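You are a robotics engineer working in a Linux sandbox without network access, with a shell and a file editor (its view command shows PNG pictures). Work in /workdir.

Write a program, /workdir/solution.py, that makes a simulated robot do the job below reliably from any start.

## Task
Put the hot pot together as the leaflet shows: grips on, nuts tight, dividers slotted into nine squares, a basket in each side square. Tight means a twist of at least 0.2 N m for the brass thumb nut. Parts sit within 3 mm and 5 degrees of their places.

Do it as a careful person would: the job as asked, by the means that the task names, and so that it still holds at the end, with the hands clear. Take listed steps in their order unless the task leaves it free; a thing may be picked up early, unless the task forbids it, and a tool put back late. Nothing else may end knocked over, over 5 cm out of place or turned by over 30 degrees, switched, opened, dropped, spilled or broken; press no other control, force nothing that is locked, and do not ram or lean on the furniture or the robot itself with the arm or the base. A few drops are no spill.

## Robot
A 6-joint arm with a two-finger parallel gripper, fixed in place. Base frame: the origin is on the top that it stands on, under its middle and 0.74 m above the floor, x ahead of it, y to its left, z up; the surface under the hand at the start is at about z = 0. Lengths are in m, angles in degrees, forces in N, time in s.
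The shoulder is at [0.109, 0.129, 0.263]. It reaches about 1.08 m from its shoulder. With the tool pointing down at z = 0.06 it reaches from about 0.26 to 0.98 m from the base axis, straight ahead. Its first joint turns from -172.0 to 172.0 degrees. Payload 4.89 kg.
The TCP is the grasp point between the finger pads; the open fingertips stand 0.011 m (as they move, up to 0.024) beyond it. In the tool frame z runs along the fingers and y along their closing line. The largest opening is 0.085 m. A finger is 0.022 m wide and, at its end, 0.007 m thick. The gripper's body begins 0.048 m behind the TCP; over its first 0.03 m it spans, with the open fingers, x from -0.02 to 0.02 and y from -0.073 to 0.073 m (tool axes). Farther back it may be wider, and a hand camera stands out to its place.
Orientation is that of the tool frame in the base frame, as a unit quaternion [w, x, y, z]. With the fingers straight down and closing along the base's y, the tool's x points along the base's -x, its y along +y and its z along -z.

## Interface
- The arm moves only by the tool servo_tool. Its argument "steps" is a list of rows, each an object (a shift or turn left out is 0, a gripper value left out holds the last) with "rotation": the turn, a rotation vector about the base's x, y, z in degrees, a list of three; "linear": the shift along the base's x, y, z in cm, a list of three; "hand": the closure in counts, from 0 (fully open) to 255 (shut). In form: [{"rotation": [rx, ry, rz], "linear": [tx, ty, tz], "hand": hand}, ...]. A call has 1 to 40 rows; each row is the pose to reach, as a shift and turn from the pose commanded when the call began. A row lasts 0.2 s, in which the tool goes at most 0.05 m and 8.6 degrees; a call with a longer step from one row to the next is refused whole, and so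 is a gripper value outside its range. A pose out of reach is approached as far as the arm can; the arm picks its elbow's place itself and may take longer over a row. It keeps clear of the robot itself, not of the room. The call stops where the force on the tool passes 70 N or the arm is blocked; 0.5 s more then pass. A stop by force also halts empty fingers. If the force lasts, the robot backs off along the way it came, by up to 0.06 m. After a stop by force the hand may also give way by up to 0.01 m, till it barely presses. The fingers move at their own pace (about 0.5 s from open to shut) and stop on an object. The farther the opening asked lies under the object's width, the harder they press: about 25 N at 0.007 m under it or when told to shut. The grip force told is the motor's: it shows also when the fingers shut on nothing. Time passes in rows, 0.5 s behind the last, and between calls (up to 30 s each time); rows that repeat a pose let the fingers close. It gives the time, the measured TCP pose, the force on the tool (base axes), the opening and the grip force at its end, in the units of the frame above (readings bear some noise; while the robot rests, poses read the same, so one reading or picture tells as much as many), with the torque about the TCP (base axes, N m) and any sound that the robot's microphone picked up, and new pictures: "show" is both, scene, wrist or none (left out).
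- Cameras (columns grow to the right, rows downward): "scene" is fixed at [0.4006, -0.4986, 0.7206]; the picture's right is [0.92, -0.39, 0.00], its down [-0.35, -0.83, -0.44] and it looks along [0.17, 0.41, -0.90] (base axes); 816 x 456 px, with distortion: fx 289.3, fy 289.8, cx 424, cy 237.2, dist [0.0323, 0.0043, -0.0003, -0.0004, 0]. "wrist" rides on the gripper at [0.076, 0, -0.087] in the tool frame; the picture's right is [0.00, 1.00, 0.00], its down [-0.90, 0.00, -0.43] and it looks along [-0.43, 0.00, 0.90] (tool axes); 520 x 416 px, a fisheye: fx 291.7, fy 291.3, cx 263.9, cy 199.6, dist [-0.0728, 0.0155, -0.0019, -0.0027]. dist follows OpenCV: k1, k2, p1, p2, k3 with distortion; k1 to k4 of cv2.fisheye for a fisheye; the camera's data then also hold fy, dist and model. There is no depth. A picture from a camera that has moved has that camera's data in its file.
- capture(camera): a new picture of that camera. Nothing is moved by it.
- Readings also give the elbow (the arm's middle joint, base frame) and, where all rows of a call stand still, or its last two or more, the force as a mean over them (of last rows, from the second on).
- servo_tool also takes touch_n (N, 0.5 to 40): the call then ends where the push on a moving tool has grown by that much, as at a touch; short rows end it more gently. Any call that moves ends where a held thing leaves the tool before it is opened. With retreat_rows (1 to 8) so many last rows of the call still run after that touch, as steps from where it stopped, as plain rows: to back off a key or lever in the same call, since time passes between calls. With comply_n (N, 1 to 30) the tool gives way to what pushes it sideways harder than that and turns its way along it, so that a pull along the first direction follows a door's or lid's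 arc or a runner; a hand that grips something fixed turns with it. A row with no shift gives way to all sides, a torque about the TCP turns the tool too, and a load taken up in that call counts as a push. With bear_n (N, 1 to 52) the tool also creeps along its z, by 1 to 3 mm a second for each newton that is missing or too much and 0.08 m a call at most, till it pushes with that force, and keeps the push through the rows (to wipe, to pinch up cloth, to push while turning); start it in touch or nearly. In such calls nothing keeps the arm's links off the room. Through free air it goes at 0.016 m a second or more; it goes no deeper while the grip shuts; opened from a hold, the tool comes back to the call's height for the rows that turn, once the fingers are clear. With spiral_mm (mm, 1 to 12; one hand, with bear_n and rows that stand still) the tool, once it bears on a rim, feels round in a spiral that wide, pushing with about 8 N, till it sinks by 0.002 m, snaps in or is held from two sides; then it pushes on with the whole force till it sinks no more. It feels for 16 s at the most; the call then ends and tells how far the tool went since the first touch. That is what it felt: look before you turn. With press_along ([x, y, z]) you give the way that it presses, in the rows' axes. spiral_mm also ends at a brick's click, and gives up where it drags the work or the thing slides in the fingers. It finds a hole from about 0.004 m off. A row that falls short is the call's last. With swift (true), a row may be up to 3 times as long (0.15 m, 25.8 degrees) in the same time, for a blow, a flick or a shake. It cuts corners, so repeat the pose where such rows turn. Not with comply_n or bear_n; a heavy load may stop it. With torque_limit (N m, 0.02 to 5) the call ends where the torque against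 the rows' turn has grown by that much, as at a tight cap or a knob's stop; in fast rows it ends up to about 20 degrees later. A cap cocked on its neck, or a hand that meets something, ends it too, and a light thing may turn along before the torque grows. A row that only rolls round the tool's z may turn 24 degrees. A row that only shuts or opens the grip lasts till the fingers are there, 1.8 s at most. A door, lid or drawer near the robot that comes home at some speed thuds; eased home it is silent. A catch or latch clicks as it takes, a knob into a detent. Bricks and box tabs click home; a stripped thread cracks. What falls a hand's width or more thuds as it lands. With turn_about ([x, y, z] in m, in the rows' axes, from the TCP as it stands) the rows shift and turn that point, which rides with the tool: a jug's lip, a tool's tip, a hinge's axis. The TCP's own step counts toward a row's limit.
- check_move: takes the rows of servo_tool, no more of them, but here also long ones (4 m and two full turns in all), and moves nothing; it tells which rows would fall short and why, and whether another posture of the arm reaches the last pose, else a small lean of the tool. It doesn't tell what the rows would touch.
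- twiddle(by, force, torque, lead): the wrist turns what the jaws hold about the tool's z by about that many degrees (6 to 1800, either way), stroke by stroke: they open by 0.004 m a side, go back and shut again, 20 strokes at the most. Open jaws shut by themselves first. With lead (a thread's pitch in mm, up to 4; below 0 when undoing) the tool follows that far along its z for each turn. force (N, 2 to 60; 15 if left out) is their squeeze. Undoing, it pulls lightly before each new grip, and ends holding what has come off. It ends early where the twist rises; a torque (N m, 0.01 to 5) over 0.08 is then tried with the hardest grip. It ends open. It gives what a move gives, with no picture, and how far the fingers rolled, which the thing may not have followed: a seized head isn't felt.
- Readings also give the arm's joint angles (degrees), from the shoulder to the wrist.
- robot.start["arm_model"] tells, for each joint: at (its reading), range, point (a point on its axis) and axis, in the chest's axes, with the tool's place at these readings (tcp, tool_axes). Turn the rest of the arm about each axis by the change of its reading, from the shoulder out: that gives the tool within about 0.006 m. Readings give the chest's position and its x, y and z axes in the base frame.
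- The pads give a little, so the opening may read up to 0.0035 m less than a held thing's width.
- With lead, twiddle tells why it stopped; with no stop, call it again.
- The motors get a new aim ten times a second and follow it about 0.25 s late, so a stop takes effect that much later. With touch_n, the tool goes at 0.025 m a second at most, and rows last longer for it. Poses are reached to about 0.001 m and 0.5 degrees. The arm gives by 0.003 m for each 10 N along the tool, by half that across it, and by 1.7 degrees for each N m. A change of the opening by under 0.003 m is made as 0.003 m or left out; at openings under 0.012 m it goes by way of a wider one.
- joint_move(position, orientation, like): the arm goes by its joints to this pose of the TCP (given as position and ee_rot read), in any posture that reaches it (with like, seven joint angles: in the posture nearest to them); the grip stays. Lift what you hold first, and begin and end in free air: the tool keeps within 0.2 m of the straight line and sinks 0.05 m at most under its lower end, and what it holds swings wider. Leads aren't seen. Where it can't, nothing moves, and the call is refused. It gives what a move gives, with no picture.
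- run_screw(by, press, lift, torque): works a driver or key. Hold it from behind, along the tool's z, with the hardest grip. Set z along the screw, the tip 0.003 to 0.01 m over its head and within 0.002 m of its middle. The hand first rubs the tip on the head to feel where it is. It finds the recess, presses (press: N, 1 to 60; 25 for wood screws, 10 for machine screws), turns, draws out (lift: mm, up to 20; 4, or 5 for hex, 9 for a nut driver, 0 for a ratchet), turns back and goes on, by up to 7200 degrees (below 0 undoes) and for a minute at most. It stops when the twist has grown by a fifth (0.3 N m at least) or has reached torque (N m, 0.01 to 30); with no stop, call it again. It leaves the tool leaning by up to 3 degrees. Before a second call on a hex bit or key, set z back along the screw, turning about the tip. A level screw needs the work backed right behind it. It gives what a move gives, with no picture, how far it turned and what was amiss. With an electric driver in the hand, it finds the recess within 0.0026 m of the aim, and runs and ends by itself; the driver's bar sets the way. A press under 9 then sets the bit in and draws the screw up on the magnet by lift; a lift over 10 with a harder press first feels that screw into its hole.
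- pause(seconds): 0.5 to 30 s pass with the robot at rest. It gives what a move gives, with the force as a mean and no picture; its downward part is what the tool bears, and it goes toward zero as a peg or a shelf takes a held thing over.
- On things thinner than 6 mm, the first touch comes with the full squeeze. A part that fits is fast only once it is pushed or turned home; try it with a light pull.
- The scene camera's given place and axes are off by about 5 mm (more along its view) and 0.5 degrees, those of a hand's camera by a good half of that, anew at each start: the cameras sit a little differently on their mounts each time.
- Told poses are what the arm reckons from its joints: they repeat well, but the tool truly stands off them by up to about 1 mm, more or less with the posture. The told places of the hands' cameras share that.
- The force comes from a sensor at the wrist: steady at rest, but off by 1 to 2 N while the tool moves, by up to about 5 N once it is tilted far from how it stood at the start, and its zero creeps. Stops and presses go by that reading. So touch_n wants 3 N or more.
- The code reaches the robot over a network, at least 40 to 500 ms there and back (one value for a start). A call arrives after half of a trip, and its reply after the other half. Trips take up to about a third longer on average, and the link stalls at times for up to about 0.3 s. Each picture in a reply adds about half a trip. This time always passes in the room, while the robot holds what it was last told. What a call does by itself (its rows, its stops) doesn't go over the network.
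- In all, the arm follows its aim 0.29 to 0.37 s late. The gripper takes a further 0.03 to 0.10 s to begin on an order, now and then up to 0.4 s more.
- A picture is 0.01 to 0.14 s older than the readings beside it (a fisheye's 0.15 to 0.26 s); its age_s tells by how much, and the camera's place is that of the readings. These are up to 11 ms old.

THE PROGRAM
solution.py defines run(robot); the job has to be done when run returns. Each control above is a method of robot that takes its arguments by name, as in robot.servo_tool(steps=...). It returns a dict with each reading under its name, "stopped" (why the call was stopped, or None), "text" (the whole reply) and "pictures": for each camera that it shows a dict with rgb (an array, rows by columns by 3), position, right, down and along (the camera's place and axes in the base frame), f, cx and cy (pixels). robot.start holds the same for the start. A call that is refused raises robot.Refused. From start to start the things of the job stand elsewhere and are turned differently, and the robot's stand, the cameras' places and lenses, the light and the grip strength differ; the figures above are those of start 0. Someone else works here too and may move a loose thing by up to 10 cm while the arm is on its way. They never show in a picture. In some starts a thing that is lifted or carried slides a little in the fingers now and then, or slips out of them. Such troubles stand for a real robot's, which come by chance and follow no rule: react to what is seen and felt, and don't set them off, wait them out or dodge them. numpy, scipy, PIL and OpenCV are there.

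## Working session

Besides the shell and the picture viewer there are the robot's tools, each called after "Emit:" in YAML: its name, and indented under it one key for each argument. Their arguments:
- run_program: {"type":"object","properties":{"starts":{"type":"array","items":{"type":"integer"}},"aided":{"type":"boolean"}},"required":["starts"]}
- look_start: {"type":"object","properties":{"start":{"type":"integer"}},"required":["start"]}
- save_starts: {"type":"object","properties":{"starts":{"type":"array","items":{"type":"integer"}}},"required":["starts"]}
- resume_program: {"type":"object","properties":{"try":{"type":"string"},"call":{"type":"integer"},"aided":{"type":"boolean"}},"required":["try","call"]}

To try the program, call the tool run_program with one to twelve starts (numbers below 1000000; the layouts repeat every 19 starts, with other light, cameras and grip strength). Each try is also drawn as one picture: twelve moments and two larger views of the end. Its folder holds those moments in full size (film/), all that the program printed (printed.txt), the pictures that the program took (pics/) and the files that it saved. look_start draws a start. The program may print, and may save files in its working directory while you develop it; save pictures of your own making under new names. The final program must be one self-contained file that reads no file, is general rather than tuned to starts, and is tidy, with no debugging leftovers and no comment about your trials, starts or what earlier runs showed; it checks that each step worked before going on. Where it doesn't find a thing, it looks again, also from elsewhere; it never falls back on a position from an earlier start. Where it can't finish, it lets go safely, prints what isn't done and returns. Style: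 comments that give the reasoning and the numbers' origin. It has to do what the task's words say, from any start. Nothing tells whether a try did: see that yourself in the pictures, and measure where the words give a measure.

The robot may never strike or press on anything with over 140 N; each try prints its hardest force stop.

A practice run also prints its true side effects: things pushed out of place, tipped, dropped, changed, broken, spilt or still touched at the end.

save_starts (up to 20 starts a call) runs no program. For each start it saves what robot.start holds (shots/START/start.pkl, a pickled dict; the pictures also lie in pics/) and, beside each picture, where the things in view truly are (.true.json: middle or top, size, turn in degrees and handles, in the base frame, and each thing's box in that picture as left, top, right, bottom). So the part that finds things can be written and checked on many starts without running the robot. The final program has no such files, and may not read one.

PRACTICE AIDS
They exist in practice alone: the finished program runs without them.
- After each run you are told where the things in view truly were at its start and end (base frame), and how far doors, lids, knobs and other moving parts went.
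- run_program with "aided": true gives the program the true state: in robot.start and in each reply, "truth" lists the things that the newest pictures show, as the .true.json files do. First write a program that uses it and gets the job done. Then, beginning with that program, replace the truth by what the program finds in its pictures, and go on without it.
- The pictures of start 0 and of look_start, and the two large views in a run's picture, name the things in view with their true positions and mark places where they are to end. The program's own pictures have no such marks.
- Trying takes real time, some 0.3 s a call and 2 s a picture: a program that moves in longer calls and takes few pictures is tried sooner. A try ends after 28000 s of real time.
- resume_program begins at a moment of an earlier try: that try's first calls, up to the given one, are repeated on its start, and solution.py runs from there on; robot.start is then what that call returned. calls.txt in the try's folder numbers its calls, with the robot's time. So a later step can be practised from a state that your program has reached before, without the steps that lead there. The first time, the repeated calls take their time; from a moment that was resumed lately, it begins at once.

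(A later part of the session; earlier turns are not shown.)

Emit:
run_program:
  starts: [127,128,129,130,131,132,133,134,135,136,137,138]

```text
start 127: the program ran to its end; ended at 1588 s after 508 calls; force stops 0; side effects: none; picture: runs/071_start127/film.png
truly, at the start (base frame, m): hot pot middle [0.309, -0.487, 0.042], turned -175.0 degrees; divider middle [0.261, -0.105, 0.039], turned 24.0 degrees; divider middle [0.277, -0.142, 0.039], turned 24.0 degrees; divider middle [0.294, -0.178, 0.039], turned 24.0 degrees; divider middle [0.31, -0.215, 0.039], turned 24.0 degrees; dipping basket middle [0.287, -0.782, 0.055], turned 91.0 degrees; dipping basket middle [0.149, -0.704, 0.055], turned -44.0 degrees; dipping basket middle [0.297, -0.683, 0.055], turned 116.0 degrees; dipping basket middle [0.388, -0.908, 0.055], turned -175.0 degrees; wooden grip middle [0.195, -0.841, 0.007], turned 37.0 degrees; wooden grip middle [0.492, -0.836, 0.007], turned -4.0 degrees; brass thumb nut middle [0.484, -0.716, 0.007], turned 93.0 degrees; brass thumb nut middle [0.39, -0.679, 0.007], turned 154.0 degrees
truly, at the end (base frame, m): hot pot middle [0.309, -0.484, 0.042], turned -175.0 degrees; divider middle [0.306, -0.448, 0.033], turned 5.0 degrees; divider middle [0.312, -0.519, 0.033], turned 5.0 degrees; divider middle [0.273, -0.487, 0.033], turned 95.0 degrees; divider middle [0.345, -0.481, 0.033], turned 95.0 degrees; dipping basket middle [0.236, -0.491, 0.059], turned 95.0 degrees; dipping basket middle [0.381, -0.478, 0.059], turned -24.0 degrees; dipping basket middle [0.304, -0.411, 0.059], turned 120.0 degrees; dipping basket middle [0.316, -0.557, 0.059], turned -170.0 degrees; wooden grip middle [0.455, -0.471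, 0.065], turned 5.0 degrees; wooden grip middle [0.164, -0.497, 0.065], turned -175.0 degrees; brass thumb nut middle [0.455, -0.471, 0.079], turned 92.0 degrees; brass thumb nut middle [0.164, -0.497, 0.079], turned 140.0 degrees; leaflet middle [0.612, -0.395, 0.133], turned -87.0 degrees
Setback: it slipped out of the fingers

start 128: the program ran to its end; ended at 1324 s after 451 calls; force stops 0; side effects: none; picture: runs/071_start128/film.png
truly, at the start (base frame, m): hot pot middle [0.606, 0.189, 0.042], turned -136.0 degrees; divider middle [0.805, 0.515, 0.039], turned -21.0 degrees; divider middle [0.791, 0.477, 0.039], turned -21.0 degrees; divider middle [0.777, 0.44, 0.039], turned -21.0 degrees; divider middle [0.762, 0.402, 0.039], turned -21.0 degrees; dipping basket middle [0.467, 0.33, 0.055], turned -132.0 degrees; dipping basket middle [0.551, -0.178, 0.055], turned 119.0 degrees; dipping basket middle [0.558, -0.074, 0.055], turned 42.0 degrees; dipping basket middle [0.311, -0.12, 0.055], turned 56.0 degrees; wooden grip middle [0.267, -0.236, 0.007], turned -122.0 degrees; wooden grip middle [0.406, 0.012, 0.007], turned -141.0 degrees; brass thumb nut middle [0.258, 0.155, 0.007], turned 161.0 degrees; brass thumb nut middle [0.488, 0.023, 0.007], turned 99.0 degrees; leaflet middle [0.812, 0.052, 0.133], turned -136.0 degrees; divider rack middle [0.784, 0.459, 0.014], turned -111.0 degrees
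truly, at the end (base frame, m): hot pot middle [0.604, 0.189, 0.042], turned -136.0 degrees; divider middle [0.579, 0.214, 0.033], turned -136.0 degrees; divider middle [0.629, 0.162, 0.033], turned -136.0 degrees; divider middle [0.578, 0.163, 0.033], turned -46.0 degrees; divider middle [0.63, 0.213, 0.033], turned -46.0 degrees; dipping basket middle [0.552, 0.137, 0.059], turned -148.0 degrees; dipping basket middle [0.655, 0.136, 0.059], turned 132.0 degrees; dipping basket middle [0.553, 0.241, 0.059], turned 70.0 degrees; dipping basket middle [0.656, 0.239, 0.059], turned 70.0 degrees; wooden grip middle [0.499, 0.088, 0.065], turned 44.0 degrees; wooden grip middle [0.709, 0.29, 0.065], turned -136.0 degrees; brass thumb nut middle [0.709, 0.29, 0.079], turned 145.0 degrees; brass thumb nut middle [0.499, 0.087, 0.079], turned 102.0 degrees; leaflet middle [0.812, 0.052, 0.133], turned -136.0 degrees; divider rack middle [0.784, 0.458, 0.014], turned -111.0 degrees

start 129: the program ran to its end; ended at 1295 s after 443 calls; force stops 0; side effects: none; picture: runs/071_start129/film.png
truly, at the start (base frame, m): 
truly, at the end (base frame, m): hot pot middle [0.33, -0.443, 0.042], turned -90.0 degrees; divider middle [0.294, -0.442, 0.033], turned -90.0 degrees; divider middle [0.366, -0.443, 0.033], turned -91.0 degrees; divider middle [0.33, -0.478, 0.033], turned -1.0 degrees; divider middle [0.33, -0.406, 0.033], turned 0.0 degrees; dipping basket middle [0.33, -0.37, 0.059], turned 36.0 degrees; dipping basket middle [0.403, -0.443, 0.059], turned 18.0 degrees; dipping basket middle [0.257, -0.442, 0.059], turned -87.0 degrees; dipping basket middle [0.328, -0.517, 0.059], turned 126.0 degrees; wooden grip middle [0.331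, -0.297, 0.065], turned 90.0 degrees; wooden grip middle [0.328, -0.589, 0.065], turned 89.0 degrees; brass thumb nut middle [0.329, -0.589, 0.079], turned 109.0 degrees; brass thumb nut middle [0.331, -0.297, 0.079], turned -105.0 degrees; leaflet middle [0.599, -0.448, 0.133], turned -92.0 degrees; divider rack middle [0.33, -0.125, 0.014], turned -89.0 degrees

start 130: the program ran to its end; ended at 1351 s after 456 calls; force stops 0; side effects: none; picture: runs/071_start130/film.png
truly, at the start (base frame, m): hot pot middle [0.204, 0.557, 0.042], turned -170.0 degrees; divider middle [0.295, 0.946, 0.039], turned -3.0 degrees; divider middle [0.293, 0.906, 0.039], turned -3.0 degrees; divider middle [0.291, 0.866, 0.039], turned -3.0 degrees; divider middle [0.289, 0.826, 0.039], turned -3.0 degrees; dipping basket middle [0.308, 0.072, 0.055], turned -171.0 degrees; dipping basket middle [0.126, 0.347, 0.055], turned 104.0 degrees; dipping basket middle [0.442, 0.437, 0.055], turned -107.0 degrees; dipping basket middle [0.232, 0.259, 0.055], turned -6.0 degrees; wooden grip middle [0.468, 0.115, 0.007], turned -124.0 degrees; wooden grip middle [0.326, 0.322, 0.007], turned 41.0 degrees; brass thumb nut middle [0.398, 0.345, 0.007], turned -118.0 degrees; brass thumb nut middle [0.291, 0.18, 0.007], turned -177.0 degrees
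truly, at the end (base frame, m): hot pot middle [0.203, 0.554, 0.042], turned -170.0 degrees; divider middle [0.21, 0.518, 0.033], turned 10.0 degrees; divider middle [0.198, 0.589, 0.033], turned 10.0 degrees; divider middle [0.169, 0.548, 0.033], turned -80.0 degrees; divider middle [0.24, 0.56, 0.033], turned -80.0 degrees; dipping basket middle [0.216, 0.483, 0.059], turned -146.0 degrees; dipping basket middle [0.191, 0.627, 0.059], turned 99.0 degrees; dipping basket middle [0.276, 0.565, 0.059], turned -82.0 degrees; dipping basket middle [0.132, 0.54, 0.059], turned 19.0 degrees; wooden grip middle [0.347, 0.579, 0.065], turned -170.0 degrees; wooden grip middle [0.06, 0.529, 0.065], turned 10.0 degrees; brass thumb nut middle [0.347, 0.579, 0.079], turned -113.0 degrees; brass thumb nut middle [0.06, 0.528, 0.079], turned -142.0 degrees; leaflet middle [0.613, 0.539, 0.133], turned -91.0 degrees

start 131: the program ran to its end; ended at 563 s after 237 calls; force stops 0; side effects: none; picture: runs/071_start131/film.png
truly, at the start (base frame, m): hot pot middle [0.305, -0.45, 0.042], turned -90.0 degrees; divider middle [0.41, -0.084, 0.039], turned -13.0 degrees; divider middle [0.402, -0.123, 0.039], turned -13.0 degrees; divider middle [0.393, -0.162, 0.039], turned -13.0 degrees; divider middle [0.384, -0.201, 0.039], turned -13.0 degrees; dipping basket middle [0.46, -0.578, 0.055], turned 1.0 degrees; dipping basket middle [0.459, -0.842, 0.055], turned -35.0 degrees; dipping basket middle [0.135, -0.514, 0.055], turned -48.0 degrees; dipping basket middle [0.211, -0.785, 0.055], turned -65.0 degrees; wooden grip middle [0.324, -0.758, 0.007], turned 76.0 degrees; wooden grip middle [0.366, -0.949, 0.007], turned -68.0 degrees;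 brass thumb nut middle [0.305, -0.849, 0.007], turned 55.0 degrees; brass thumb nut middle [0.106, -0.799, 0.007], turned 121.0 degrees; leaflet middle [0.612, -0.466, 0.133], turned -92.0 degrees; divider rack middle [0.397, -0.143, 0.014], turned -103.0 degrees
truly, at the end (base frame, m): hot pot middle [0.305, -0.45, 0.042], turned -90.0 degrees; divider middle [0.41, -0.084, 0.039], turned -13.0 degrees; divider middle [0.402, -0.123, 0.039], turned -13.0 degrees; divider middle [0.393, -0.162, 0.039], turned -13.0 degrees; divider middle [0.384, -0.201, 0.039], turned -13.0 degrees; dipping basket middle [0.46, -0.578, 0.055], turned 1.0 degrees; dipping basket middle [0.459, -0.842, 0.055], turned -35.0 degrees; dipping basket middle [0.135, -0.514, 0.055], turned -48.0 degrees; dipping basket middle [0.211, -0.785, 0.055], turned -65.0 degrees; wooden grip middle [0.305, -0.305, 0.065], turned 90.0 degrees; wooden grip middle [0.315, -1.027, 0.007], turned -68.0 degrees; brass thumb nut middle [0.305, -0.849, 0.007], turned 55.0 degrees; brass thumb nut middle [0.106, -0.799, 0.007], turned 121.0 degrees
Setback: the jaws shut to 72.8 mm, which is no grip
Setback: the hand cannot get at the grip where it lies
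Setback: the hand cannot get at the grip where it lies
Setback: the hand cannot get at the grip where it lies
Setback: the hand cannot get at the grip where it lies
Setback: the hand cannot get at the grip where it lies
Setback: the hand cannot get at the grip where it lies
Setback: the hand cannot get at the grip where it lies
Setback: the hand cannot get at the grip where it lies
Setback: the hand cannot get at the grip where it lies
Setback: the hand cannot get at the grip where it lies
Setback: the hand cannot get at the grip where it lies
Setback: the hand cannot get at the grip where it lies
Setback: the hand cannot get at the grip where it lies
Setback: the hand cannot get at the grip where it lies
Stopped: too many setbacks. Not done: grip, nut, nut, divider, divider, divider, divider, basket, basket, basket, basket.

start 132: the program ran to its end; ended at 1515 s after 506 calls; force stops 0; side effects: none; picture: runs/071_start132/film.png
truly, at the start (base frame, m): 
truly, at the end (base frame, m): hot pot middle [0.343, -0.47, 0.042], turned -90.0 degrees; divider middle [0.307, -0.469, 0.033], turned -91.0 degrees; divider middle [0.379, -0.47, 0.033], turned -91.0 degrees; divider middle [0.342, -0.505, 0.033], turned 0.0 degrees; divider middle [0.343, -0.434, 0.033], turned 0.0 degrees; dipping basket middle [0.416, -0.47, 0.059], turned 0.0 degrees; dipping basket middle [0.27, -0.468, 0.059], turned 87.0 degrees; dipping basket middle [0.341, -0.543, 0.059], turned 49.0 degrees; dipping basket middle [0.343, -0.396, 0.059], turned -3.0 degrees; wooden grip middle [0.344, -0.323, 0.065], turned -90.0 degrees; wooden grip middle [0.342, -0.615, 0.065], turned -91.0 degrees; brass thumb nut middle [0.342, -0.616, 0.079], turned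 -20.0 degrees; brass thumb nut middle [0.344, -0.324, 0.079], turned 79.0 degrees; leaflet middle [0.589, -0.496, 0.133], turned -94.0 degrees; divider rack middle [0.307, -0.167, 0.014], turned -111.0 degrees
Setback: it slipped out of the fingers

start 133: the program ran to its end; ended at 1507 s after 499 calls; force stops 0; side effects: none; picture: runs/071_start133/film.png
truly, at the start (base frame, m): hot pot middle [0.58, -0.306, 0.042], turned -180.0 degrees; divider middle [0.918, -0.213, 0.039], turned -102.0 degrees; divider middle [0.879, -0.204, 0.039], turned -102.0 degrees; divider middle [0.839, -0.196, 0.039], turned -102.0 degrees; divider middle [0.8, -0.187, 0.039], turned -102.0 degrees; dipping basket middle [0.574, -0.111, 0.055], turned 140.0 degrees; dipping basket middle [0.094, -0.444, 0.055], turned -120.0 degrees; dipping basket middle [0.324, -0.289, 0.055], turned -45.0 degrees; dipping basket middle [0.225, -0.304, 0.055], turned 6.0 degrees; wooden grip middle [0.235, -0.521, 0.007], turned 116.0 degrees; wooden grip middle [0.415, -0.047, 0.007], turned 61.0 degrees; brass thumb nut middle [0.366, -0.424, 0.007], turned -165.0 degrees; brass thumb nut middle [0.283, -0.404, 0.007], turned -81.0 degrees
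truly, at the end (base frame, m): hot pot middle [0.579, -0.305, 0.042], turned 180.0 degrees; divider middle [0.579, -0.34, 0.033], turned 179.0 degrees; divider middle [0.58, -0.268, 0.033], turned 179.0 degrees; divider middle [0.615, -0.305, 0.033], turned -91.0 degrees; divider middle [0.544, -0.304, 0.033], turned -91.0 degrees; dipping basket middle [0.505, -0.304, 0.059], turned 124.0 degrees; dipping basket middle [0.58, -0.378, 0.059], turned -90.0 degrees; dipping basket middle [0.58, -0.231, 0.059], turned -15.0 degrees; dipping basket middle [0.653, -0.304, 0.059], turned 36.0 degrees; wooden grip middle [0.433, -0.303, 0.065], turned 179.0 degrees; wooden grip middle [0.726, -0.306, 0.065], turned -1.0 degrees; brass thumb nut middle [0.433, -0.304, 0.079], turned 170.0 degrees; brass thumb nut middle [0.725, -0.306, 0.079], turned -62.0 degrees; leaflet middle [0.567, -0.599, 0.133], turned -175.0 degrees; divider rack middle [0.859, -0.2, 0.014], turned 167.0 degrees
Setback: the jaws shut to 0.0 mm, which is no nut

start 134: the program ran to its end; ended at 1669 s after 535 calls; force stops 0; side effects: none; picture: runs/071_start134/film.png
truly, at the start (base frame, m): 
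truly, at the end (base frame, m): hot pot middle [0.338, -0.552, 0.042], turned -102.0 degrees; divider middle [0.303, -0.544, 0.033], turned -102.0 degrees; divider middle [0.373, -0.56, 0.033], turned 78.0 degrees; divider middle [0.345, -0.517, 0.033], turned -12.0 degrees; divider middle [0.331, -0.587, 0.033], turned -12.0 degrees; dipping basket middle [0.322, -0.624, 0.059], turned 46.0 degrees; dipping basket middle [0.265, -0.537, 0.059], turned 0.0 degrees; dipping basket middle [0.353, -0.48, 0.059], turned -20.0 degrees; dipping basket middle [0.409, -0.568, 0.059], turned -164.0 degrees; wooden grip middle [0.307, -0.695, 0.065], turned 78.0 degrees; wooden grip middle [0.369, -0.409, 0.065], turned 78.0 degrees; brass thumb nut middle [0.369, -0.409, 0.079], turned -8.0 degrees; brass thumb nut middle [0.306, -0.695, 0.079], turned -113.0 degrees; leaflet middle [0.622, -0.431, 0.133], turned -90.0 degrees; divider rack middle [0.27, -0.244, 0.014], turned -88.0 degrees
Setback: the divider does not go into its place
Setback: it slipped out of the fingers
Setback: it slipped out of the fingers

start 135: the program ran to its end; ended at 1460 s after 500 calls; force stops 0; side effects: none; picture: runs/071_start135/film.png
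truly, at the start (base frame, m): hot pot middle [0.506, -0.242, 0.042], turned 139.0 degrees; divider middle [0.414, 0.172, 0.039], turned 9.0 degrees; divider middle [0.42, 0.133, 0.039], turned 9.0 degrees; divider middle [0.426, 0.093, 0.039], turned 9.0 degrees; divider middle [0.433, 0.054, 0.039], turned 9.0 degrees; dipping basket middle [0.929, -0.562, 0.055], turned 63.0 degrees; dipping basket middle [0.742, -0.217, 0.055], turned 68.0 degrees; dipping basket middle [1.034, -0.293, 0.055], turned 139.0 degrees; dipping basket middle [0.709, -0.469, 0.055], turned -64.0 degrees; wooden grip middle [0.924, -0.305, 0.007], turned -98.0 degrees; wooden grip middle [0.71, -0.337, 0.007], turned 121.0 degrees; brass thumb nut middle [0.799, -0.408, 0.007], turned -180.0 degrees; brass thumb nut middle [0.819, -0.478, 0.007], turned 134.0 degrees
truly, at the end (base frame, m): hot pot middle [0.506, -0.241, 0.042], turned 138.0 degrees; divider middle [0.53, -0.214, 0.033], turned -42.0 degrees; divider middle [0.482, -0.268, 0.033], turned -41.0 degrees; divider middle [0.479, -0.218, 0.033], turned 48.0 degrees; divider middle [0.532, -0.265, 0.033], turned 48.0 degrees; dipping basket middle [0.56, -0.291, 0.059], turned 96.0 degrees; dipping basket middle [0.451, -0.193, 0.059], turned 58.0 degrees; dipping basket middle [0.555, -0.188, 0.059], turned 157.0 degrees; dipping basket middle [0.457, -0.295, 0.059], turned -61.0 degrees; wooden grip middle [0.615, -0.338, 0.065], turned -42.0 degrees; wooden grip middle [0.397, -0.144, 0.065], turned 138.0 degrees; brass thumb nut middle [0.615, -0.338, 0.079], turned 174.0 degrees; brass thumb nut middle [0.397, -0.144, 0.079], turned 128.0 degrees; leaflet middle [0.871, -0.036, 0.133], turned -45.0 degrees;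 divider rack middle [0.423, 0.113, 0.014], turned -81.0 degrees
Setback: the divider does not go into its place

start 136: the program ran to its end; ended at 1611 s after 549 calls; force stops 0; side effects: none; picture: runs/071_start136/film.png
truly, at the start (base frame, m): hot pot middle [0.303, -0.489, 0.042], turned -93.0 degrees; divider middle [0.279, -0.131, 0.039], turned -3.0 degrees; divider middle [0.277, -0.171, 0.039], turned -3.0 degrees; divider middle [0.275, -0.211, 0.039], turned -3.0 degrees; divider middle [0.273, -0.251, 0.039], turned -3.0 degrees; dipping basket middle [0.47, -0.878, 0.055], turned -160.0 degrees; dipping basket middle [0.059, -0.72, 0.055], turned 114.0 degrees; dipping basket middle [0.402, -0.712, 0.055], turned 48.0 degrees; dipping basket middle [0.224, -0.769, 0.055], turned 94.0 degrees; wooden grip middle [0.12, -0.596, 0.007], turned 59.0 degrees; wooden grip middle [0.338, -0.981, 0.007], turned -143.0 degrees; brass thumb nut middle [0.178, -0.879, 0.007], turned 33.0 degrees; brass thumb nut middle [0.358, -0.872, 0.007], turned 176.0 degrees
truly, at the end (base frame, m): hot pot middle [0.302, -0.488, 0.042], turned -94.0 degrees; divider middle [0.267, -0.486, 0.033], turned -93.0 degrees; divider middle [0.338, -0.49, 0.033], turned -94.0 degrees; divider middle [0.305, -0.452, 0.033], turned -4.0 degrees; divider middle [0.3, -0.524, 0.033], turned -3.0 degrees; dipping basket middle [0.375, -0.491, 0.059], turned -150.0 degrees; dipping basket middle [0.307, -0.415, 0.059], turned 141.0 degrees; dipping basket middle [0.298, -0.562, 0.059], turned 44.0 degrees; dipping basket middle [0.23, -0.483, 0.059], turned 34.0 degrees; wooden grip middle [0.312, -0.343, 0.065], turned 87.0 degrees; wooden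 grip middle [0.293, -0.634, 0.065], turned -94.0 degrees; brass thumb nut middle [0.312, -0.342, 0.079], turned 52.0 degrees; brass thumb nut middle [0.293, -0.634, 0.079], turned 167.0 degrees; leaflet middle [0.583, -0.55, 0.133], turned -83.0 degrees; divider rack middle [0.276, -0.191, 0.014], turned -93.0 degrees
Setback: it slipped out of the fingers
Setback: it slipped out of the fingers

start 137: the program ran to its end; ended at 1328 s after 437 calls; force stops 0; side effects: none; picture: runs/071_start137/film.png
truly, at the start (base frame, m): 
truly, at the end (base frame, m): hot pot middle [0.311, -0.496, 0.042], turned -90.0 degrees; divider middle [0.348, -0.497, 0.033], turned -90.0 degrees; divider middle [0.276, -0.497, 0.033], turned -90.0 degrees; divider middle [0.312, -0.533, 0.033], turned 0.0 degrees; divider middle [0.312, -0.461, 0.033], turned 0.0 degrees; dipping basket middle [0.239, -0.496, 0.059], turned -85.0 degrees; dipping basket middle [0.312, -0.422, 0.059], turned -149.0 degrees; dipping basket middle [0.312, -0.569, 0.059], turned 176.0 degrees; dipping basket middle [0.385, -0.497, 0.059], turned -16.0 degrees; wooden grip middle [0.311, -0.642, 0.065], turned 89.0 degrees; wooden grip middle [0.313, -0.35, 0.065], turned 90.0 degrees; brass thumb nut middle [0.311, -0.642, 0.079], turned 101.0 degrees; brass thumb nut middle [0.312, -0.35, 0.079], turned -93.0 degrees; leaflet middle [0.618, -0.405, 0.133], turned -91.0 degrees; divider rack middle [0.393, -0.174, 0.014], turned -93.0 degrees

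start 138: the program ran to its end; ended at 1456 s after 493 calls; force stops 0; side effects: none; picture: runs/071_start138/film.png
truly, at the start (base frame, m): hot pot middle [0.541, -0.202, 0.042], turned 27.0 degrees; divider middle [0.344, 0.094, 0.039], turned 50.0 degrees; divider middle [0.374, 0.068, 0.039], turned 50.0 degrees; divider middle [0.404, 0.042, 0.039], turned 50.0 degrees; divider middle [0.435, 0.016, 0.039], turned 50.0 degrees; dipping basket middle [0.643, -0.389, 0.055], turned 133.0 degrees; dipping basket middle [0.871, -0.219, 0.055], turned -169.0 degrees; dipping basket middle [0.549, -0.556, 0.055], turned 23.0 degrees; dipping basket middle [0.671, -0.493, 0.055], turned -6.0 degrees; wooden grip middle [0.893, -0.333, 0.007], turned -90.0 degrees; wooden grip middle [0.773, -0.312, 0.007], turned 123.0 degrees; brass thumb nut middle [0.791, -0.522, 0.007], turned -145.0 degrees; brass thumb nut middle [0.692, -0.338, 0.007], turned 13.0 degrees
truly, at the end (base frame, m): hot pot middle [0.54, -0.201, 0.042], turned 26.0 degrees; divider middle [0.556, -0.233, 0.033], turned 26.0 degrees; divider middle [0.525, -0.168, 0.033], turned 26.0 degrees; divider middle [0.508, -0.216, 0.033], turned -64.0 degrees; divider middle [0.573, -0.185, 0.033], turned 116.0 degrees; dipping basket middle [0.509, -0.134, 0.059], turned 145.0 degrees; dipping basket middle [0.473, -0.233, 0.059], turned -173.0 degrees; dipping basket middle [0.606, -0.168, 0.059], turned 48.0 degrees; dipping basket middle [0.573, -0.267, 0.059], turned 5.0 degrees; wooden grip middle [0.409, -0.264, 0.065], turned -154.0 degrees; wooden grip middle [0.672, -0.136, 0.065], turned -154.0 degrees; brass thumb nut middle [0.671, -0.137, 0.079], turned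 -146.0 degrees; brass thumb nut middle [0.409, -0.264, 0.079], turned -2.0 degrees; leaflet middle [0.741, 0.037, 0.133], turned -46.0 degrees; divider rack middle [0.389, 0.055, 0.014], turned -40.0 degrees
Setback: the jaws shut to 0.0 mm, which is no grip
```

```bash
cd /workdir; md5sum solution.py dev/final_v4.py; wc -l solution.py; ls; ls dev dev/src; cat dev/build.sh; cat dev/chk.py
```

```text
7e5af44ce0c277d1dfd95b79d87889e5  solution.py
7e5af44ce0c277d1dfd95b79d87889e5  dev/final_v4.py
2688 solution.py
__pycache__
dev
pics
runs
shots
solution.py
start0
v
dev:
above.py
ba.py
base.py
bb.py
bc.py
bd.py
be.py
bf.py
bg.py
bh.py
bi.py
bj.py
bk.py
bl.py
bm.py
bn.py
bo.py
build.sh
cam.py
chk.py
drops.py
e1.py
e2.py
e3.py
e4.py
e5.py
e6.py
e7.py
ed.py
final_v4.py
fit1.npy
fit1.py
lay.py
layouts.json
lib.py
log.sh
m2.py
m2_0.pkl
m2_1.pkl
m3.py
m3_0.pkl
m3_1.pkl
mc.py
mc0.pkl
mc1.pkl
moved.py
plan.py
rect1.py
rect2.py
rect3.py
replay.py
rimchk.py
rl.py
rpa.py
runlib.py
sheet.py
slides.py
spirals.py
src
src_v1
src_v2
src_v3
src_v4
st_plate.py
survey_runs.json
t_a.py
t_b.py
t_cal.py
t_cls.py
t_col.py
t_div.py
t_fallen.py
t_far.py
t_fit.py
t_in.py
t_in2.py
t_pot.py
t_route.py
t_shape.py
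t_shape2.py
t_slot.py
t_wall.py
t_wall2.py
tools.py
v2.py

dev/src:
00_head.py
05_parts.py
10_camera.py
20_world.py
30_arm.py
40_find.py
50_measure.py
55_fallen.py
60_cell.py
70_take.py
80_put.py
85_recover.py
90_job.py
dbg.py
t1.py
t10.py
t11.py
t12.py
t13.py
t2.py
t3.py
t4.py
t5.py
t6.py
t7.py
t8.py
t9.py
t_state.py
#!/bin/bash
# build.sh [final | test-file]
cd /workdir
if [ "$1" = final ]; then cat dev/src/[0-9][0-9]_*.py | grep -v '#DBG' > solution.py
elif [ -n "$1" ]; then cat dev/src/[0-9][0-9]_*.py dev/src/$1 dev/src/dbg.py > solution.py
else cat dev/src/[0-9][0-9]_*.py dev/src/dbg.py > solution.py; fi
python3 -m py_compile solution.py && wc -l solution.py
"""Reads 'truly, at the end' rows (start: x y yaw ...) from stdin and measures them against the pot."""
import sys,re,numpy as np
for line in sys.stdin:
    if not line.strip(): continue
    name,rest=line.split(':',1)
    v=np.array(rest.split(),float); pot=v[:2]; P=v[2:].reshape(-1,2)   # dividers x4, baskets x4, grips x2, nuts x2
    u=P[10]-P[11]; u/=np.linalg.norm(u); R=np.array([u,[-u[1],u[0]]]); c=(P[10]+P[11])/2
    L=(P-c)@R.T
    def err(pts,seats): return max(min(np.linalg.norm(p-s) for s in seats) for p in pts)
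    X=lambda r:[np.array(s,float) for s in ((r,0),(-r,0),(0,r),(0,-r))]
    print(name,'pot %.1f div %.1f basket %.1f grip %.1f'%(np.linalg.norm(pot-c),err(L[:4],X(36)),err(L[4:8],X(73.7)),err(L[8:10],X(146))))
```

```bash
cd /workdir; ls runs | tail -15; ls runs/071_start131; cat runs/071_start131/printed.txt | head -60; cat runs/071_start131/calls.txt | tail -60 | cut -c1-200
```

```text
070_start2
070_start4
070_start47
071_start127
071_start128
071_start129
071_start130
071_start131
071_start132
071_start133
071_start134
071_start135
071_start136
071_start137
071_start138
calls.txt
film
film.png
pics
printed.txt
solution.py
Setback: the jaws shut to 72.8 mm, which is no grip
Setback: the hand cannot get at the grip where it lies
Setback: the hand cannot get at the grip where it lies
Setback: the hand cannot get at the grip where it lies
Setback: the hand cannot get at the grip where it lies
Setback: the hand cannot get at the grip where it lies
Setback: the hand cannot get at the grip where it lies
Setback: the hand cannot get at the grip where it lies
Setback: the hand cannot get at the grip where it lies
Setback: the hand cannot get at the grip where it lies
Setback: the hand cannot get at the grip where it lies
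Setback: the hand cannot get at the grip where it lies
Setback: the hand cannot get at the grip where it lies
Setback: the hand cannot get at the grip where it lies
Setback: the hand cannot get at the grip where it lies
Stopped: too many setbacks. Not done: grip, nut, nut, divider, divider, divider, divider, basket, basket, basket, basket.
178 421.8 s servo_tool
179 425.4 s servo_tool
180 426.7 s servo_tool
181 429.6 s servo_tool
182 431.5 s servo_tool
183 433.0 s servo_tool
184 437.0 s servo_tool
185 438.2 s servo_tool
186 442.7 s servo_tool
187 443.9 s servo_tool
188 446.7 s servo_tool
189 448.0 s servo_tool
190 451.6 s servo_tool
191 452.8 s servo_tool
192 456.0 s servo_tool
193 457.8 s servo_tool
194 459.3 s servo_tool
195 463.3 s servo_tool
196 464.6 s servo_tool
197 469.0 s servo_tool
198 470.2 s servo_tool
199 473.1 s servo_tool
200 474.3 s servo_tool
201 478.0 s servo_tool
202 479.2 s servo_tool
203 482.2 s servo_tool
204 484.1 s servo_tool
205 485.5 s servo_tool
206 489.6 s servo_tool
207 490.8 s servo_tool
208 495.3 s servo_tool
209 496.5 s servo_tool
210 499.3 s servo_tool
211 500.6 s servo_tool
212 504.2 s servo_tool
213 505.4 s servo_tool
214 508.4 s servo_tool
215 510.2 s servo_tool
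216 511.7 s servo_tool
217 515.8 s servo_tool
218 517.0 s servo_tool
219 521.4 s servo_tool
220 522.6 s servo_tool
221 525.5 s servo_tool
222 526.7 s servo_tool
223 530.3 s servo_tool
224 531.6 s servo_tool
225 534.7 s servo_tool
226 536.5 s servo_tool
227 538.0 s servo_tool
228 542.1 s servo_tool
229 543.3 s servo_tool
230 547.8 s servo_tool
231 549.0 s servo_tool
232 551.8 s servo_tool
233 553.1 s servo_tool
234 556.6 s servo_tool
235 557.9 s servo_tool
236 560.9 s servo_tool
237 562.7 s servo_tool
```

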